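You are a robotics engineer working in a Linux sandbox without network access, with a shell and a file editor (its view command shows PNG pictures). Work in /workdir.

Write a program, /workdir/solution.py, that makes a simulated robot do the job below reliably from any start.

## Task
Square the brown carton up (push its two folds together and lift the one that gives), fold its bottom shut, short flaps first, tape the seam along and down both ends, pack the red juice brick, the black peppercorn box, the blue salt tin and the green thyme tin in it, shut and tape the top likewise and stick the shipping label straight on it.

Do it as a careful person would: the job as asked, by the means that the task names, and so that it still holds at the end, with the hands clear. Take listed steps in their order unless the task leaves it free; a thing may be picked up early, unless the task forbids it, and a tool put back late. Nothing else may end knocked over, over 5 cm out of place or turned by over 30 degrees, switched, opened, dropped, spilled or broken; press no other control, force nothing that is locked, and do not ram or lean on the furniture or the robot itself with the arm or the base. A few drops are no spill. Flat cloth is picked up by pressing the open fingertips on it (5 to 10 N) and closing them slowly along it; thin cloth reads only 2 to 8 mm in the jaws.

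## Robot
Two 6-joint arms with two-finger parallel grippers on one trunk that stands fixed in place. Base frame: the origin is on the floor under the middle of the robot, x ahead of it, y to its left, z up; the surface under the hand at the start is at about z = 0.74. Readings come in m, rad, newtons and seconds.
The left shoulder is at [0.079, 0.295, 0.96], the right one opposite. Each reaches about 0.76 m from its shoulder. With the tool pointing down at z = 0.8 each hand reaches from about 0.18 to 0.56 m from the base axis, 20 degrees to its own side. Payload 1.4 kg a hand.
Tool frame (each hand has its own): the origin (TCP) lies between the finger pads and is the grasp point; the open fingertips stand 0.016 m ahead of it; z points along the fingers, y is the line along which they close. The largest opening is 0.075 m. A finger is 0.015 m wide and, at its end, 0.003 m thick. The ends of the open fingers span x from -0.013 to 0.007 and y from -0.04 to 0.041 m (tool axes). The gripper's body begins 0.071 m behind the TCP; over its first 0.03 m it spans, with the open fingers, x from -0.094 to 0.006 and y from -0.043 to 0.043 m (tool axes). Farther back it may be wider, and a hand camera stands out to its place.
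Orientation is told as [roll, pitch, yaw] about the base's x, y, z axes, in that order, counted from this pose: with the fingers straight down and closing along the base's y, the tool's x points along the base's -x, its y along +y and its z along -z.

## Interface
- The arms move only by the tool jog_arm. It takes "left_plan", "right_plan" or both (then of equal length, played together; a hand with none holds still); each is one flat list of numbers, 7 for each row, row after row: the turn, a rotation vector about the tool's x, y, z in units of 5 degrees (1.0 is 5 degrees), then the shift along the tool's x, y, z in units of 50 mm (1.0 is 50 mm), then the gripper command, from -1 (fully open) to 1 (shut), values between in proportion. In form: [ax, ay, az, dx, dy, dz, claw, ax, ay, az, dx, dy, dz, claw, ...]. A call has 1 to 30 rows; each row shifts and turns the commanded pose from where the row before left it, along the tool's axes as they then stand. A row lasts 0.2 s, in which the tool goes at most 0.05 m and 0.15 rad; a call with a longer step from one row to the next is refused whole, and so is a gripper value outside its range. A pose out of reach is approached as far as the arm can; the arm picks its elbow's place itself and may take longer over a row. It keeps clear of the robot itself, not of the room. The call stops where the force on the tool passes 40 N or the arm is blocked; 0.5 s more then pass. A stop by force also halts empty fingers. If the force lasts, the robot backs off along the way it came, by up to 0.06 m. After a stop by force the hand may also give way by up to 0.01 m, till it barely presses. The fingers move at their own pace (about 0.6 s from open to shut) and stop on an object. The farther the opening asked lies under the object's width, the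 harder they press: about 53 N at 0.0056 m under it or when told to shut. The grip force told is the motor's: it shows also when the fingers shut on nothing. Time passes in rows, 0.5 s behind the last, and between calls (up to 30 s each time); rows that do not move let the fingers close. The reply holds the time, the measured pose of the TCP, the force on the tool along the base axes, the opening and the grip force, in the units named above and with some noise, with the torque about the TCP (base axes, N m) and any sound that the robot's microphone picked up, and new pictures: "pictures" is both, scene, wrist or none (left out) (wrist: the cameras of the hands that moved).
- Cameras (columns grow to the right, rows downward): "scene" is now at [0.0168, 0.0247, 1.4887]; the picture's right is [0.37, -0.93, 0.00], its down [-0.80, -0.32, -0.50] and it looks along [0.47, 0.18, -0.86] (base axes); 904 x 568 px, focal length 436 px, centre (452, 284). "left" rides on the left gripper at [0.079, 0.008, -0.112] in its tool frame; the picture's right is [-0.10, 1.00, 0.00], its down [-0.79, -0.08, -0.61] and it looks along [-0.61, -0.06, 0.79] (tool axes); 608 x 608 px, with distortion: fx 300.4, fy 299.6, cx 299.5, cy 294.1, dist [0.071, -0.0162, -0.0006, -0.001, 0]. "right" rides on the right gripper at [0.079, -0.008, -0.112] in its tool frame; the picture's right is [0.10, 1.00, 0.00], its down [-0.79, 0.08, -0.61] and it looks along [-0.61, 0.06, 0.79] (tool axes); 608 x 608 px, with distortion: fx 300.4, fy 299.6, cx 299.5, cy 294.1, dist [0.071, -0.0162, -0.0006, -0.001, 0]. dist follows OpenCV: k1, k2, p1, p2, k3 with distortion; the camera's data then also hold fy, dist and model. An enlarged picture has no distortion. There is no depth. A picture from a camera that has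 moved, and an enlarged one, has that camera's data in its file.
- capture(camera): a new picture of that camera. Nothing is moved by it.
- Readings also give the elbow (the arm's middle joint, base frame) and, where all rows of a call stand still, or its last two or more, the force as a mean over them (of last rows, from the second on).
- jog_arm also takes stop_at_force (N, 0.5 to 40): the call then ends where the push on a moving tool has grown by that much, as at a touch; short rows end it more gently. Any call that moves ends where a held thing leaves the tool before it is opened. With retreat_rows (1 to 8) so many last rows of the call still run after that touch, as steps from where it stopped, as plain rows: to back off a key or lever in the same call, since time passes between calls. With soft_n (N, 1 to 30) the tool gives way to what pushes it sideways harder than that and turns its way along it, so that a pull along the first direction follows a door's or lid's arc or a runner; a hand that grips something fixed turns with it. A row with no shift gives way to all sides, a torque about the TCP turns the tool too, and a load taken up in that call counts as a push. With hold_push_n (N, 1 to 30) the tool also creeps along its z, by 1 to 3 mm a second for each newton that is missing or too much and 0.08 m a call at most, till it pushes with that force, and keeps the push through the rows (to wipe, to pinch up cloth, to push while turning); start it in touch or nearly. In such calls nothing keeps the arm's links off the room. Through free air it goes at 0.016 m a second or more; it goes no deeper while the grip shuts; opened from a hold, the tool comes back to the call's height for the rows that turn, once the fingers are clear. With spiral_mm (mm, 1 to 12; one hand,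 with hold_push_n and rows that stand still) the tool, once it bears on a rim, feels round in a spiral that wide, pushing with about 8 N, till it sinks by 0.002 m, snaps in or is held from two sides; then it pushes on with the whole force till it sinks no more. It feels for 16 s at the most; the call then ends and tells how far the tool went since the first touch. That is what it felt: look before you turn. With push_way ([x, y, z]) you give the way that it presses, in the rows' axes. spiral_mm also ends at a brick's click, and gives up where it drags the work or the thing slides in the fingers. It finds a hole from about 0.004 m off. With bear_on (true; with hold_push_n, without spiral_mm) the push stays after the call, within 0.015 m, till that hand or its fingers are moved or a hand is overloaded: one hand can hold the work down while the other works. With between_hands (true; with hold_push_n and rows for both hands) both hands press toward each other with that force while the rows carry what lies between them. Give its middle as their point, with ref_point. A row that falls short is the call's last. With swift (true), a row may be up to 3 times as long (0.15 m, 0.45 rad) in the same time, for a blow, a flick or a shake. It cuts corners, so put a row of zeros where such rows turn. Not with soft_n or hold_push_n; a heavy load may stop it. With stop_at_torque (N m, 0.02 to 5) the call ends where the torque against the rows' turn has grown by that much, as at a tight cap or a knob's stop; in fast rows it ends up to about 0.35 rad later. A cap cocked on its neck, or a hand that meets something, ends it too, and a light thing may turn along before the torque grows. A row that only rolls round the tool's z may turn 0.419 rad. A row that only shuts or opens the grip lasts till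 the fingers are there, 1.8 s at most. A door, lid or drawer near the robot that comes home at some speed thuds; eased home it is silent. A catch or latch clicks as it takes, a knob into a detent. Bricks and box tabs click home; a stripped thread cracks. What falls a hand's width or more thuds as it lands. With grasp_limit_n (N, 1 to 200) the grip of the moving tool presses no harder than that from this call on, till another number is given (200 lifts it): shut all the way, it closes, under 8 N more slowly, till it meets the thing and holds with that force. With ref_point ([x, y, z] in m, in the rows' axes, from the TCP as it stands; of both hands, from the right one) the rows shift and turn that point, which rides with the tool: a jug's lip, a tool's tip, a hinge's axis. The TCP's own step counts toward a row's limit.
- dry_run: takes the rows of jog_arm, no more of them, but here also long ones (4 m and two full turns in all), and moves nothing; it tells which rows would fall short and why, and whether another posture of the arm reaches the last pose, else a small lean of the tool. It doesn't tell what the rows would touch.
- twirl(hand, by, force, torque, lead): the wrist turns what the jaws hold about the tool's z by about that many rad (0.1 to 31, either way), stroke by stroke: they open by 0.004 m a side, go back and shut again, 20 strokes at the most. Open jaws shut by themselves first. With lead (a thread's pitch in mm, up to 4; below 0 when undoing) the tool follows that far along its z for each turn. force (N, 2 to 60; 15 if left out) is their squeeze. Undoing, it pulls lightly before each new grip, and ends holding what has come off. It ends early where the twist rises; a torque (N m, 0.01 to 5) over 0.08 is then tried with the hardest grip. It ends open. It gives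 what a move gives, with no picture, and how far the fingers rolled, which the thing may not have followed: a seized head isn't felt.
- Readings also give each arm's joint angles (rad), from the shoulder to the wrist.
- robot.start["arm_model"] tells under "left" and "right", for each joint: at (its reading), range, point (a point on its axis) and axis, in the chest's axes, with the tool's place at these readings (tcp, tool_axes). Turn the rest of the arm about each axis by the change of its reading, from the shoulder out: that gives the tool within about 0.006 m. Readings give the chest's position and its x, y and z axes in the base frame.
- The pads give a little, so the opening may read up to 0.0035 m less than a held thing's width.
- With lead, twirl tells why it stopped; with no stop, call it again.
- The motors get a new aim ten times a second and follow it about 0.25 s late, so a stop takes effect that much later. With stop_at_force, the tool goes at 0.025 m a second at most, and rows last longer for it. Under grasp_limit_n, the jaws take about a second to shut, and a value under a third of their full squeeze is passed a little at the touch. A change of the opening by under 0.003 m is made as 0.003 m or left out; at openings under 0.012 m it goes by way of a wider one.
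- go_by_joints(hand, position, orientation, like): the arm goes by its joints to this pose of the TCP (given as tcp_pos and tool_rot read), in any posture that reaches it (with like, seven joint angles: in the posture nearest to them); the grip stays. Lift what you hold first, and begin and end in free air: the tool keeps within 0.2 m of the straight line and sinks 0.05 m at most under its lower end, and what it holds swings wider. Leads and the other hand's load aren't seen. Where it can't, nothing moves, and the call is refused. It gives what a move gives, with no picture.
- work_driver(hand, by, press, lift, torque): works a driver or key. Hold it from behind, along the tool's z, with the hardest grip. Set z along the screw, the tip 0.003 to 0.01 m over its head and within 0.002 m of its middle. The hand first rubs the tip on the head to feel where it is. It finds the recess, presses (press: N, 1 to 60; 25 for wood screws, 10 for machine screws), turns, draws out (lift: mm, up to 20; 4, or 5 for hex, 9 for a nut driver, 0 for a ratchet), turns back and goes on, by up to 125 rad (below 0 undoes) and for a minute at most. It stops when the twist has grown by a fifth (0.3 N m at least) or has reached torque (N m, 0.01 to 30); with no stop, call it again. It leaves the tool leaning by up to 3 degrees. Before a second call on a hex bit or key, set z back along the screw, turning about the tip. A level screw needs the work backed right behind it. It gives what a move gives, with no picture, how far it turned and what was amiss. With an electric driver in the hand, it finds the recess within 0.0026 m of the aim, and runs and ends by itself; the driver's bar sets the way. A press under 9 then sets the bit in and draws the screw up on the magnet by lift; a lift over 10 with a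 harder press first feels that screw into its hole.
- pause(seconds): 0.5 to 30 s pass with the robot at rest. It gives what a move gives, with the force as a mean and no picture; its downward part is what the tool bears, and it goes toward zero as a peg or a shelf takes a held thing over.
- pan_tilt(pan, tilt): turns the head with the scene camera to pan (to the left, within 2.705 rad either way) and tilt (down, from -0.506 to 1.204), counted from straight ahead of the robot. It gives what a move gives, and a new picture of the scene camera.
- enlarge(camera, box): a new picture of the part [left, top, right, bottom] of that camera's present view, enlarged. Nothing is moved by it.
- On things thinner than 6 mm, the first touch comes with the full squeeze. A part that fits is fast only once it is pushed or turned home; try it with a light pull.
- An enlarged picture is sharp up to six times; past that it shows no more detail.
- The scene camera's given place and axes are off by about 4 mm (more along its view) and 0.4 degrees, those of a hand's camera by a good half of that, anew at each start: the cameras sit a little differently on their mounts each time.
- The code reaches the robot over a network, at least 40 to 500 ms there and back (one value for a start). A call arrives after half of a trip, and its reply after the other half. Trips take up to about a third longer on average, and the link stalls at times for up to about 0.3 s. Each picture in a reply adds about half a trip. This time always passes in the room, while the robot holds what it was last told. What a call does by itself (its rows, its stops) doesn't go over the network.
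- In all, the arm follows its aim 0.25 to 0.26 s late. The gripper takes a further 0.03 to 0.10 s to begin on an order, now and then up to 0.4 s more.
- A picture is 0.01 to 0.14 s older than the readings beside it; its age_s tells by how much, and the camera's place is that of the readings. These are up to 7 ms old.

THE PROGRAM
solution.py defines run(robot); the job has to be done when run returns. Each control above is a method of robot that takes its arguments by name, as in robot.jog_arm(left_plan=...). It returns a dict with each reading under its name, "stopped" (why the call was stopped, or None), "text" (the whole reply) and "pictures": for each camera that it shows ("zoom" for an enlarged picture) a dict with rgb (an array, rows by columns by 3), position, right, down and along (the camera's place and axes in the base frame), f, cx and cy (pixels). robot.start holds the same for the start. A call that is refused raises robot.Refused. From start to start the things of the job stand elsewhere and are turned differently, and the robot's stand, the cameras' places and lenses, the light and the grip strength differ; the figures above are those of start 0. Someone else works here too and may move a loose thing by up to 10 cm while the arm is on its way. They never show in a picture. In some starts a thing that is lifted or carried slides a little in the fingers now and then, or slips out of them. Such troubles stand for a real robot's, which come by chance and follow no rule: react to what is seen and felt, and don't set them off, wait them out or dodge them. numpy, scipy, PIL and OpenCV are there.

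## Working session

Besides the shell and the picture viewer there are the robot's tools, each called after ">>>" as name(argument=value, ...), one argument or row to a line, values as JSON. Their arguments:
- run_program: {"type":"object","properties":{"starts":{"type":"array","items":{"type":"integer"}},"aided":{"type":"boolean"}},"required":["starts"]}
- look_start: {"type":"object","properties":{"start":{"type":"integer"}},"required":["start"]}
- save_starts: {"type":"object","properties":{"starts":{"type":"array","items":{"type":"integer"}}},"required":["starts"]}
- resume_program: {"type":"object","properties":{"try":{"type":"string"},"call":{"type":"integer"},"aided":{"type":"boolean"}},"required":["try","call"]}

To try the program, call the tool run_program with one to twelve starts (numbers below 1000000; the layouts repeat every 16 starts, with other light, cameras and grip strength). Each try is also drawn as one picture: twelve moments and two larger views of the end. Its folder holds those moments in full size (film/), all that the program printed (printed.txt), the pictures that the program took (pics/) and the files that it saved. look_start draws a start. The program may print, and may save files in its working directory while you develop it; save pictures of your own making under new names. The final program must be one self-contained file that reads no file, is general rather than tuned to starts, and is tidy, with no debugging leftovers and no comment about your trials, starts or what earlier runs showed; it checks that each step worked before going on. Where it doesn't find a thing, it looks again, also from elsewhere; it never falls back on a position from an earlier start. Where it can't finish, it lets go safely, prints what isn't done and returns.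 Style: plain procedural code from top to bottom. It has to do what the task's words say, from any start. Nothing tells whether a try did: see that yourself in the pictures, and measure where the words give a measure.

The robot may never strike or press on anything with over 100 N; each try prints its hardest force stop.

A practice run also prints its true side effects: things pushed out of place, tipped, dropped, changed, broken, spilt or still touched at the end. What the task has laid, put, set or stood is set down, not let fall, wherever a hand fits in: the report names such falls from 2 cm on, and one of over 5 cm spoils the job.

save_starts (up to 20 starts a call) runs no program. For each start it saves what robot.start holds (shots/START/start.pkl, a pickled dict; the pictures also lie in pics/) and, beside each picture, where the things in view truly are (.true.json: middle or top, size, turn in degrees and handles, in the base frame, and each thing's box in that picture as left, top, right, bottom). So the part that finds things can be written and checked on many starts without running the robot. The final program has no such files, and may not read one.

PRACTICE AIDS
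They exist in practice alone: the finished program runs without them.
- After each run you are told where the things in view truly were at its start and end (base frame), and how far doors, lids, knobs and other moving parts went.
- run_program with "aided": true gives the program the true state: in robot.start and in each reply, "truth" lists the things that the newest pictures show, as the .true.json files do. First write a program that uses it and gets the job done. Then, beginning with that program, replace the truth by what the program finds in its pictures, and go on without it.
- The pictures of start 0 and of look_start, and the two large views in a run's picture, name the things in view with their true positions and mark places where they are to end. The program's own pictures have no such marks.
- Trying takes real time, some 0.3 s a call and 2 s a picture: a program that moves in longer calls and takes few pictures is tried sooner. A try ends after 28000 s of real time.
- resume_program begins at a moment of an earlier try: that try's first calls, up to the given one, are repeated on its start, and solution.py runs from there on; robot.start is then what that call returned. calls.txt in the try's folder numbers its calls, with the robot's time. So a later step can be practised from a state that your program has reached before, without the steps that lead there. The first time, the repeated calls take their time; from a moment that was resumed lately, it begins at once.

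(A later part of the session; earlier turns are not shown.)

```bash
cd /workdir && ls && cat lib2.py
```

```text
b.sh
body.py
cal.pkl
dev.py
dv.py
fit_063.png
fit_072.png
fit_105.png
fit_109.png
fit_111.png
fit_113.png
fit_123.png
fit_128.png
fit_130.png
fit_131.png
fit_134.png
fit_136.png
fit_138.png
fit_150.png
fit_155.png
fit_172.png
fit_177.png
gun0.py
job1.py
job1_old.py
kin.py
l.sh
last.sh
lib0.py
lib1.py
lib2.py
log.txt
m.sh
marks.pkl
mk.py
mock.py
mont.py
pics
runs
see1.py
shots
solution.py
start0
t1.py
t2.py
t3.py
t4.py
t5.py
t6.py
t7.py
tab.py
v
x1.py
x2.py
x3.py
x4.py
x5.py
x6.py
x7.py
x8.py
x9.py
import numpy as np, cv2, itertools, pickle, re
from scipy.spatial.transform import Rotation
np.set_printoptions(suppress=True, precision=4, linewidth=200)
HANDS = ('left', 'right')
OTHER = {'left': 'right', 'right': 'left'}
TABLE = 0.74
D = np.pi / 180
S = {}
class Failed(Exception): pass
def V(*a): return np.array(a, float)
X, Y, Z = np.eye(3)
DOWN = np.diag([-1., 1., -1.])
def norm(v): return np.linalg.norm(v, axis=-1)
def unit(v): return np.asarray(v, float) / norm(v)[..., None]
def expm(w): return cv2.Rodrigues(np.asarray(w, float))[0]
def logm(R): return Rotation.from_matrix(R).as_rotvec()
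def rx(a): return expm(X * a)
def ry(a): return expm(Y * a)
def rz(a): return expm(Z * a)
def wrap(a): return (a + np.pi) % (2 * np.pi) - np.pi
def heading(v): return np.arctan2(v[1], v[0])
def level(a): return V(np.cos(a), np.sin(a), 0)
def axes(z, x):
    z = unit(z); x = unit(np.asarray(x, float) - np.dot(x, z) * z)
    return np.column_stack([x, np.cross(z, x), z])
def frame(R, p):
    T = np.eye(4); T[:3, :3] = R; T[:3, 3] = p
    return T
def inv(T): return frame(T[:3, :3].T, -T[:3, :3].T @ T[:3, 3])
def at(T, *p): return np.asarray(p[0] if len(p) == 1 else p, float) @ T[:3, :3].T + T[:3, 3]
def shifted(T, d): return frame(T[:3, :3], T[:3, 3] + d)
def between(a, b, t): return frame(a[:3, :3] @ expm(logm(a[:3, :3].T @ b[:3, :3]) * t), a[:3, 3] + (b[:3, 3] - a[:3, 3]) * t)
# ---- the arms; a pose is the frame of the fingertips
BASE = {'left': V(0.06, 0.3, 0.96), 'right': V(0.06, -0.3, 0.96)}
UPPER, FORE, FORE_BEND, LINK = 0.264, np.hypot(0.245, 0.06), np.arctan2(0.06, 0.245), 0.074
TCP = V(0, 0, -0.016)
WRIST = V(-0.044, 0, -0.1823)
LOW = V(-2.58, -1.535, 0.035, -1.535, -1.535, -2.059)
HIGH = V(2.58, 2.059, 3.054, 1.535, 1.535, 2.059)
STIFF = V(80, 80, 80, 10, 10, 10)
SAG = 0.12
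S['fix'] = {h: np.zeros(24) for h in HANDS}
def dot(a, b): return np.sum(a * b, -1)
def ideal_joints(hand, T):
    T = np.asarray(T); x, z = T[..., :3, 0], T[..., :3, 2]
    w = T[..., :3, 3] + T[..., :3, :3] @ WRIST - BASE[hand]
    turn = np.arctan2(w[..., 1], w[..., 0])
    out = np.stack([np.cos(turn), np.sin(turn), 0 * turn], -1)
    swing = np.arcsin(np.clip(dot(z, np.cross(Z, out)), -1, 1))
    dip = np.arctan2(-z[..., 2], dot(z, out))
    r, h = dot(w, out) - 0.02 - LINK * np.cos(dip), w[..., 2] + LINK * np.sin(dip)
    d = np.hypot(r, h)
    bend = np.arccos(np.clip((d * d - UPPER ** 2 - FORE ** 2) / (2 * UPPER * FORE), -1, 1))
    shoulder = np.arctan2(r, h) - np.arctan2(FORE * np.sin(bend), UPPER + FORE * np.cos(bend))
    x0 = -np.sin(dip)[..., None] * out - np.cos(dip)[..., None] * Z
    q = np.stack([turn, shoulder, bend + FORE_BEND, wrap(dip + np.pi / 2 - shoulder - bend - FORE_BEND), swing, np.arctan2(dot(np.cross(x0, x), z), dot(x0, x))], -1)
    return q, d
def ideal_links(hand, q):
    q = np.asarray(q, float)[..., None]; c, s = np.cos, np.sin
    out = c(q[..., 0, :]) * X + s(q[..., 0, :]) * Y
    lean = lambda a: s(a) * out + c(a) * Z
    a = q[..., 1, :] + q[..., 2, :]; b = a + q[..., 3, :]
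    shoulder = BASE[hand] + 0.02 * out
    elbow = shoulder + UPPER * lean(q[..., 1, :])
    f = elbow + FORE * lean(a - FORE_BEND); w = f + LINK * lean(b)
    z = lean(b) * c(q[..., 4, :]) + np.cross(Z, out) * s(q[..., 4, :]); x0 = lean(b + np.pi / 2)
    x = x0 * c(q[..., 5, :]) + np.cross(z, x0) * s(q[..., 5, :])
    T = np.zeros(q.shape[:-2] + (4, 4)); T[..., 3, 3] = 1
    T[..., :3, :3] = np.stack([x, np.cross(z, x), z], -1); T[..., :3, 3] = w - T[..., :3, :3] @ WRIST
    balls = [shoulder + (elbow - shoulder) * t for t in (0.5, 0.75, 1)] + [f - t * lean(a) for t in (0.22, 0.16, 0.11, 0.055, 0)] + [w - 0.062 * x0, (w + f) / 2 - 0.03 * x0]
    return T, np.stack(balls, -2)
ARM_RADII = V(0.04, 0.04, 0.048, 0.048, 0.042, 0.038, 0.036, 0.04, 0.042, 0.03)
def nudge(x): return frame(expm(x[:3]), x[3:])
def slack(q, fix):
    """How far the joints truly stand from their readings: a fixed part and the sag under the arm's weight."""
    a = q[..., 1] + q[..., 2]; b = a + q[..., 3]
    wrist = 1.1 * np.sin(b); elbow = wrist + 4.4 * np.sin(a - FORE_BEND)
    load = np.stack([0 * a, elbow + 7.8 * np.sin(q[..., 1]), elbow, wrist, 0.43 * np.cos(b) * np.sin(q[..., 4]), 0 * a], -1)
    return fix[:6] + (SAG + fix[6:12]) * load / STIFF
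def seat(hand, fix): return shifted(nudge(fix[12:18]), BASE[hand] - expm(fix[12:15]) @ BASE[hand])
def links(hand, q, fix=None):
    """True poses for joint readings, and the middles of the balls that cover the arm."""
    fix = S['fix'][hand] if fix is None else fix; q = np.asarray(q, float)
    T, arm = ideal_links(hand, q + slack(q, fix)); B = seat(hand, fix)
    return B @ T, at(B, arm)
def fk(hand, q): return links(hand, q)[0]
def ik(hand, T):
    """Joint readings for true poses, and how far (rad) they keep from the arm's limits."""
    q, d = ideal_joints(hand, inv(seat(hand, S['fix'][hand])) @ np.asarray(T)); q = q - slack(q - slack(q, S['fix'][hand]), S['fix'][hand])
    return q, np.minimum(np.minimum(q - LOW, HIGH - q).min(-1), (UPPER + FORE - d) * 10)
FINGER = np.array([(0.002, 0.001, -0.003, 0.003), (-0.008, 0.001, -0.003, 0.003), (0.001, 0.002, -0.016, 0.004), (-0.014, 0.002, -0.016, 0.004), (0, 0.003, -0.031, 0.005), (-0.022, 0.003, -0.031, 0.005),
                   (-0.002, 0.007, -0.051, 0.008), (-0.02, 0.007, -0.051, 0.008), (-0.038, 0.007, -0.051, 0.008), (-0.006, 0.014, -0.076, 0.014), (-0.04, 0.014, -0.076, 0.014), (-0.078, 0.012, -0.079, 0.013)])
PALM = np.array([(-0.044, 0, -0.182, 0.033), (-0.044, 0, -0.146, 0.031), (0.085, 0, -0.138, 0.025), (0.055, 0, -0.143, 0.013), (0.033, 0, -0.145, 0.012), (0.01, 0, -0.147, 0.012)]
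                + [(x, y, -0.103, 0.017) for x in (-0.078, -0.044, -0.01) for y in (-0.028, 0, 0.028)])
def hand_balls(width, held=None):
    one = FINGER + V(0, width / 2, 0, 0)
    return np.vstack([np.stack([one, one * V(1, -1, 1, 1)], 1).reshape(-1, 4), PALM] + ([] if held is None else [held]))
def balls(hand, q, width=None):
    T, arm = links(hand, q)
    b = hand_balls(S['width'][hand] if width is None else width, S['held'][hand])
    return np.concatenate([b[:, :3] @ np.swapaxes(T[..., :3, :3], -1, -2) + T[..., None, :3, 3], arm], -2), np.r_[b[:, 3], ARM_RADII]
def box(T, *size): return T, V(*size) / 2
def box_gap(b, P):
    d = np.abs((P - b[0][:3, 3]) @ b[0][:3, :3]) - b[1]
    return norm(np.maximum(d, 0)) + np.minimum(d.max(-1), 0)
def gap(hand, q, width=None, touch=(), skip=(), tips=16, other=None):
    """The least room (m) round the arm. The fingertips may touch the things in touch; those in skip don't count."""
    P, r = balls(hand, q, width); least = np.full(P.shape[:-2], 1.0)
    for name, boxes in S['things'].items():
        if name in skip: continue
        k = tips if name in touch else 0
        for b in boxes: least = np.minimum(least, (box_gap(b, P[..., k:, :]) - r[k:]).min(-1))
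    if 'arm' not in skip:
        O, o = balls(OTHER[hand], np.reshape([joints(OTHER[hand]), S['aim'][OTHER[hand]]] if other is None else other, (-1, 6))); O, o = O.reshape(-1, 3), np.tile(o, len(O))
        d2 = dot(P, P)[..., None] + dot(O, O) - 2 * P @ O.T
        least = np.minimum(least, (np.sqrt(np.maximum(d2, 0)) - r[:, None] - o).min((-1, -2)) - 0.005)
    n = len(r) - len(ARM_RADII)
    own = norm(P[..., :n, None, :] - np.concatenate([P[..., n:n + 3, :], np.broadcast_to(BASE[hand], P[..., :1, :].shape)], -2)[..., None, :, :]) - r[:n, None] - 0.05
    return np.minimum(least, own.min((-1, -2)))
def jacobian(hand, q, point=V(0, 0, 0)):
    T = fk(hand, q + 1e-4 * np.vstack([np.zeros(6), np.eye(6)]))
    p = T[:, :3, 3] + T[:, :3, :3] @ point
    return np.hstack([p[1:] - p[0], logm(T[1:, :3, :3] @ T[0, :3, :3].T)]).T / 1e-4
def give(hand, q, force, point=V(0, 0, 0)):
    """How far the soft joints yield while the hand pushes with this force."""
    return jacobian(hand, q, point)[:3].T @ force / STIFF
def felt(hand, point=V(0, 0, 0)):
    q = joints(hand)
    return np.linalg.lstsq(jacobian(hand, q, point)[:3].T / STIFF[:, None], S['aim'][hand] - q, rcond=None)[0]
# ---- calls
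LOG = []
def P(*a):
    if not LOG: LOG.append(open('log.txt', 'w'))
    print(*a, file=LOG[0], flush=True)
def reading(hand):
    r = S['last']; R = Rotation.from_euler('xyz', r[hand + '_tool_rot']).as_matrix() @ DOWN
    return frame(R, r[hand + '_tcp_pos'] - R @ TCP)
def pose(hand): return fk(hand, joints(hand))
def tip(hand): return pose(hand)[:3, 3]
def joints(hand): return ideal_joints(hand, reading(hand))[0]
def opening(hand): return S['last'][hand + '_opening']
def begin(robot):
    S.update(robot=robot, last=robot.start, n=0, held={h: None for h in HANDS}, rng=np.random.default_rng(0))
    S['aim'] = {h: joints(h) for h in HANDS}
    S['width'] = {h: min(opening(h), 0.075) for h in HANDS}
    S['things'] = {'table': [box(frame(np.eye(3), (0.5, 0, TABLE - 0.1)), 3, 3, 0.2)], 'plate': [box(frame(np.eye(3), (0, 0, 0.87)), 0.314, 0.82, 0.05)],
                   'mast': [box(frame(np.eye(3), (-0.04, 0, 1.25)), 0.08, 0.08, 0.7)]}
def call(name, **kw):
    r = getattr(S['robot'], name)(**kw); S['n'] += 1
    if 'left_tcp_pos' in r: S['last'] = r
    truth()
    return r
def play(ways, speed=0.24, widths=None, rest=0, **kw):
    """Send the arms' aims through lists of joint angles of equal length."""
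    S['width'].update(widths or {})
    ways = {h: np.vstack([S['aim'][h], np.clip(w, LOW + V(0, 0, 0.4, 0, 0, 0) + 0.02, HIGH - 0.02)]) for h, w in ways.items()}
    n = len(next(iter(ways.values()))); fine = np.linspace(0, n - 1, 8 * n - 7)
    along = lambda w, t: np.stack([np.interp(t, np.arange(n), c) for c in w.T], -1)
    cost = np.full(len(fine) - 1, 1e-6)
    for h, w in ways.items():
        Q = along(w, fine); T = fk(h, Q)
        turn = norm(logm(np.swapaxes(T[:-1, :3, :3], 1, 2) @ T[1:, :3, :3]))
        cost = np.max([cost, norm(np.diff(T[:, :3, 3] + T[:, :3, :3] @ TCP, axis=0)) / 0.2 / speed, turn / min(0.14, speed * 1.2), np.abs(np.diff(Q, axis=0)).max(1) / 0.2], 0)
    total = np.r_[0, np.cumsum(cost)]
    times = np.r_[np.interp(np.linspace(0, total[-1], int(np.ceil(total[-1] * 1.03)) + 1), total, fine), [n - 1] * rest]
    ways = {h: along(w, times) for h, w in ways.items()}
    for i in range(0, len(times) - 1, 30):
        plans = {}
        for h, w in ways.items():
            T = ideal_links(h, w[i:i + 31])[0] @ frame(np.eye(3), TCP); step = np.linalg.inv(T[:-1]) @ T[1:]
            claw = np.full(len(step), np.clip(1 - S['width'][h] / 0.0375, -1, 1))
            plans[h + '_plan'] = np.column_stack([logm(step[:, :3, :3]) / (5 * D), step[:, :3, 3] / 0.05, claw]).ravel().tolist()
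        r = call('jog_arm', **plans, **kw)
        for h, w in ways.items(): S['aim'][h] = w[i:i + 31][-1]
        extra = [l for l in r['text'].split('\n') if not l.startswith(('t:', 'left_', 'right_', 'chest', 'head', 'stops so far', 'left joints', 'right joints'))]
        P('#%d t=%.1f' % (S['n'], r['t']), ' | '.join('%s p=%s F=%s o=%.4f' % (h[0], tip(h), np.round(felt(h), 1), opening(h)) for h in ways), *extra)
        if r['stopped'] or 'out of reach' in r['text']:
            P('!!', r['stopped'])
            for h in HANDS if r['stopped'] else ways: S['aim'][h] = joints(h)
            P('   ft', *[S['last'][h + '_ft_force'] for h in HANDS])  # dev
            if 'left the tool' in r['text'] and all(S['held'][h] is None for h in ways):
                row = min(i + int(re.search(r'row (\d+)', r['stopped'])[1]), len(times) - 1)
                return play({h: w[row:] for h, w in ways.items()}, speed, **kw)
            raise Failed(r['stopped'] or 'out of reach')
    return r
def line(hand, poses, start=None, step=0.012):
    """Joint angles along straight lines through the poses."""
    way, a = [], fk(hand, S['aim'][hand]) if start is None else start
    for b in poses:
        n = int(max(norm(b[:3, 3] - a[:3, 3]) / step, norm(logm(a[:3, :3].T @ b[:3, :3])) / 0.08)) + 1
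        way += [between(a, b, (k + 1) / n) for k in range(n)]; a = b
    q, m = ik(hand, way)
    if m.min() < 0: P('UNREACHABLE', hand, q[m.argmin()], m.min())
    return q
def go(hand, *poses, speed=0.1, width=None, **kw):
    return play({hand: line(hand, poses)}, speed, None if width is None else {hand: width}, **kw)
def jaws(hand, width, **kw): return play({hand: [S['aim'][hand]]}, widths={hand: width}, **kw)
def bear(hand, T, force=0 * Z, point=0 * Z):
    """The aims with which the hand stands at these poses while it pushes with these forces."""
    q = ik(hand, np.reshape(T, (-1, 4, 4)))[0]
    return [a + give(hand, a, f, point) for a, f in zip(q, np.broadcast_to(force, (len(q), 3)))]
def push(hand, T, force, speed=0.06, point=0 * Z, **kw): return play({hand: bear(hand, T, force, point)}, speed, **kw)
def servo(hand, T, times=2, speed=0.06, limit=15):
    """Go to a pose, making up for what the joints lag, with no more than this force."""
    goal = ik(hand, T)[0]; off = S['aim'][hand] - joints(hand)
    for i in range(times):
        if i: off = S['aim'][hand] - goal + 0.9 * (goal - joints(hand))
        force = norm(np.linalg.lstsq(jacobian(hand, goal)[:3].T / STIFF[:, None], off, rcond=None)[0])
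        play({hand: [goal + off * min(1, limit / (force + 1e-9))]}, speed)
def route(hand, a, b, room=0.025, **kw):
    """A free way through joint space from a to b; near its ends it may be as tight as they are."""
    ends = gap(hand, np.array([a, b]), **kw); rng = S['rng']
    def free(u, v):
        Q = np.linspace(u, v, int(np.abs(u - v).max() / 0.04) + 2)
        need = np.minimum(room, np.minimum(ends[0] - 0.002 + 0.05 * norm(Q - a), ends[1] - 0.002 + 0.05 * norm(Q - b)))
        return (gap(hand, Q, **kw) >= need).all()
    if free(a, b): return [b]
    trees = [[(a, None)], [(b, None)]]
    def trace(node): return [] if node is None else trace(node[1]) + [node[0]]
    for k in range(3000):
        one, two = trees[k % 2], trees[1 - k % 2]
        goal = np.clip(a + (b - a) * rng.random() + rng.normal(size=6) * rng.choice([0.2, 0.5, 1.0]) + V(0, -0.2, 0, 0, 0, 0), LOW + V(0.1, 0.8, 0.7, 0.1, 0.3, 0.1), HIGH - V(0.1, 0.1, 0.3, 0.1, 0.3, 0.1))
        near = min(one, key=lambda n: norm(n[0] - goal)); q = near[0] + (goal - near[0]) * min(1, 0.5 / norm(goal - near[0]))
        if not free(near[0], q): continue
        one.append((q, near)); meet = min(two, key=lambda n: norm(n[0] - q))
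        if free(q, meet[0]):
            way = trace(one[-1]) + trace(meet)[::-1]; way = way[::-1] if k % 2 else way
            for _ in range(30):
                way = [p for u, v in zip(way, way[1:]) for p in ([u, (u + v) / 2] if len(way) < 6 else [u])] + [b]
                i, j = sorted(rng.choice(len(way), 2, replace=False))
                if j > i + 1 and free(way[i], way[j]): way = way[:i + 1] + way[j:]
            return way[1:]
    raise Failed('no free way for the %s hand' % hand)
def travel(hand, goal, width=None, speed=0.24, **kw):
    q = ik(hand, goal)[0] if np.ndim(goal) == 2 else goal
    wide = max(S['width'][hand], width or 0)
    return play({hand: route(hand, S['aim'][hand], q, width=wide, **kw)}, speed, None if width is None else {hand: width})
def ways(make, *ranges):
    """The lists of poses that make gives for all settings, and a small price for those that come later in their ranges."""
    index = list(itertools.product(*[range(len(r)) for r in ranges]))
    WHICH.append([[r[i] for r, i in zip(ranges, k)] for k in index])  # dev
    return np.array([make(*[r[i] for r, i in zip(ranges, k)]) for k in index]), np.sum(index, 1) * 3e-4, WHICH[-1]
def pick(hand, T, options, enough=0.02, **kw):
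    """The best of these ways, laid into the frame T, and its room and reach as a share of enough."""
    poses = T @ options[0]; q, m = ik(hand, poses)
    score = np.minimum(m.min(1) * 0.1, (1.5 - np.abs(np.diff(q, axis=1)).max((1, 2), initial=0)) * 0.1); ok = score > 0
    if ok.any(): score[ok] = np.minimum(score[ok], gap(hand, q[ok], **kw).min(1))
    score = np.minimum(score, enough) - ~ok; k = (score - options[1]).argmax()
    if not S.get('quiet'): P('  chose', hand, options[2][k], round(score[k], 4), why(hand, poses[k], enough, **kw))  # dev
    return poses[k], score[k] / enough
def tool(lean, toward, camera, *p):
    """A pose with the fingers tilted from straight down toward a heading, and the camera so far round from that heading, in degrees."""
    return frame(aim_axes(lean * D, toward * D, (toward + camera) * D), p[0] if len(p) == 1 else p)
def place(x, y, turn): return frame(rz(turn), V(x, y, TABLE))
GRID = np.array(list(itertools.product(np.linspace(-1, 1, 7), np.linspace(-1, 1, 5), [0])))
def clearance(boxes, skip=()):
    """The least room between these boards and the other things."""
    P = np.vstack([at(T, GRID * half) for T, half in boxes])
    return min(box_gap(b, P).min() for name, others in S['things'].items() if name not in ('table', 'carton', *skip) for b in others)
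def inside(P):
    """How far these points keep from the table's edges."""
    return (S['top'][1][:2] - np.abs(at(inv(S['top'][0]), P)[..., :2])).min()
def search(rate, choices, prices):
    """The choice with the best rating less its price; a rating is 1 at most."""
    best = -np.inf, None; S['quiet'] = True
    for k in np.argsort(prices):
        if 1 - prices[k] <= best[0]: break
        worst = 1
        for r in rate(choices[k]):
            worst = min(worst, r)
            if worst - prices[k] <= best[0]: break
        else: best = worst - prices[k], choices[k], worst
    S['quiet'] = False; P('  search', np.round(best[2], 2), 'price %.2f' % (best[2] - best[0]))
    return best[1:]
def aim_axes(lean, toward, camera):
    """Fingers tilted by lean from straight down toward a heading, with the camera on the side of another heading."""
    return expm(level(toward - np.pi / 2) * lean) @ rz(camera + np.pi) @ DOWN
PARK = V(0, -0.35, 1.5, 1.25, 0, 0)
def project(pic, Pt):
    Pt = np.asarray(Pt, float) - pic['position']
    z = Pt @ pic['along']; x = Pt @ pic['right'] / z; y = Pt @ pic['down'] / z
    if 'dist' in pic:
        k1, k2, p1, p2, k3 = pic['dist']; r2 = x * x + y * y; g = 1 + k1 * r2 + k2 * r2 * r2
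        x, y = x * g + 2 * p1 * x * y + p2 * (r2 + 2 * x * x), y * g + p1 * (r2 + 2 * y * y) + 2 * p2 * x * y
    return np.stack([pic['cx'] + pic['f'] * x, pic['cy'] + pic.get('fy', pic['f']) * y], -1)
# ---- practice only
WHICH = []
def why(hand, poses, enough, skip=(), force=None, **kw):
    q, m = ik(hand, np.array(poses)); names = list(S['things']) + ['arm']; out = {'reach': (round(m.min(), 2), int(m.argmin()), np.round(q[m.argmin()], 1).tolist())} if m.min() < enough * 10 else {}
    for n in names + ['self']:
        g = gap(hand, q, skip=[k for k in names if k != n or k in skip], **kw)
        if g.min() < enough: out[n] = (round(g.min(), 3), int(g.argmin()))
    return str(out).replace('np.float64', '')
TR = {}
def truth():
    T = {t['name'].replace('brown carton ', ''): t for t in S['last'].get('truth', [])}; TR.update(T)
    return T
def show(tag=''):
    T = truth(); c = T.get('brown carton')
    P('   T', tag, (c['centre'], c['yaw'], c['tilt']) if c else None, ' '.join('%s:%.0f' % (''.join(w[0] for w in n.split()), t['now']) for n, t in sorted(T.items()) if abs(t.get('now', 0)) > 2 and n not in ('back wall',)))
def snap(tag=''):
    r = call('capture', camera='scene'); show(tag); return r
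def zoom(camera, point, half=100):
    r = call('capture', camera=camera); u = project(r['pictures'][camera], point); h, w = r['pictures'][camera]['rgb'].shape[:2]
    u = np.clip(u, half, (w - half, h - half))
    return call('enlarge', camera=camera, box=[int(u[0] - half), int(u[1] - half), int(u[0] + half), int(u[1] + half)])
def true_frame(name): return frame(rz(TR[name]['yaw'] * D), TR[name]['centre'])
def true_things():
    truth()
    for n, t in TR.items():
        if 'size' in t and 'centre' in t and n not in ('brown carton', 'shipping label'): S['things'][n] = [box(true_frame(n), *t['size'])]
    if 'red tape gun' in TR:
        G = true_frame('red tape gun')
        S['things']['red tape gun'] = [box(G @ frame(np.eye(3), c), *s) for c, s in (((0.0345, 0.0075, 0), (0.11, 0.11, 0.058)), ((0.12, -0.03, 0), (0.07, 0.065, 0.058)), ((-0.09, -0.017, 0), (0.13, 0.024, 0.034)))]
MARKS = {}
def mark(name):
    MARKS[name] = pickle.dumps(({k: v for k, v in S.items() if k not in ('robot', 'last')}, TR)); P('MARK', name, S['n'])
    pickle.dump(MARKS, open('marks.pkl', 'wb'))
def restore():
    import base64, zlib
    if 'STATE' not in globals(): return None
    s, t = pickle.loads(zlib.decompress(base64.b64decode(STATE[1]))); S.update(s); TR.update(t)
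    return STATE[0]
```

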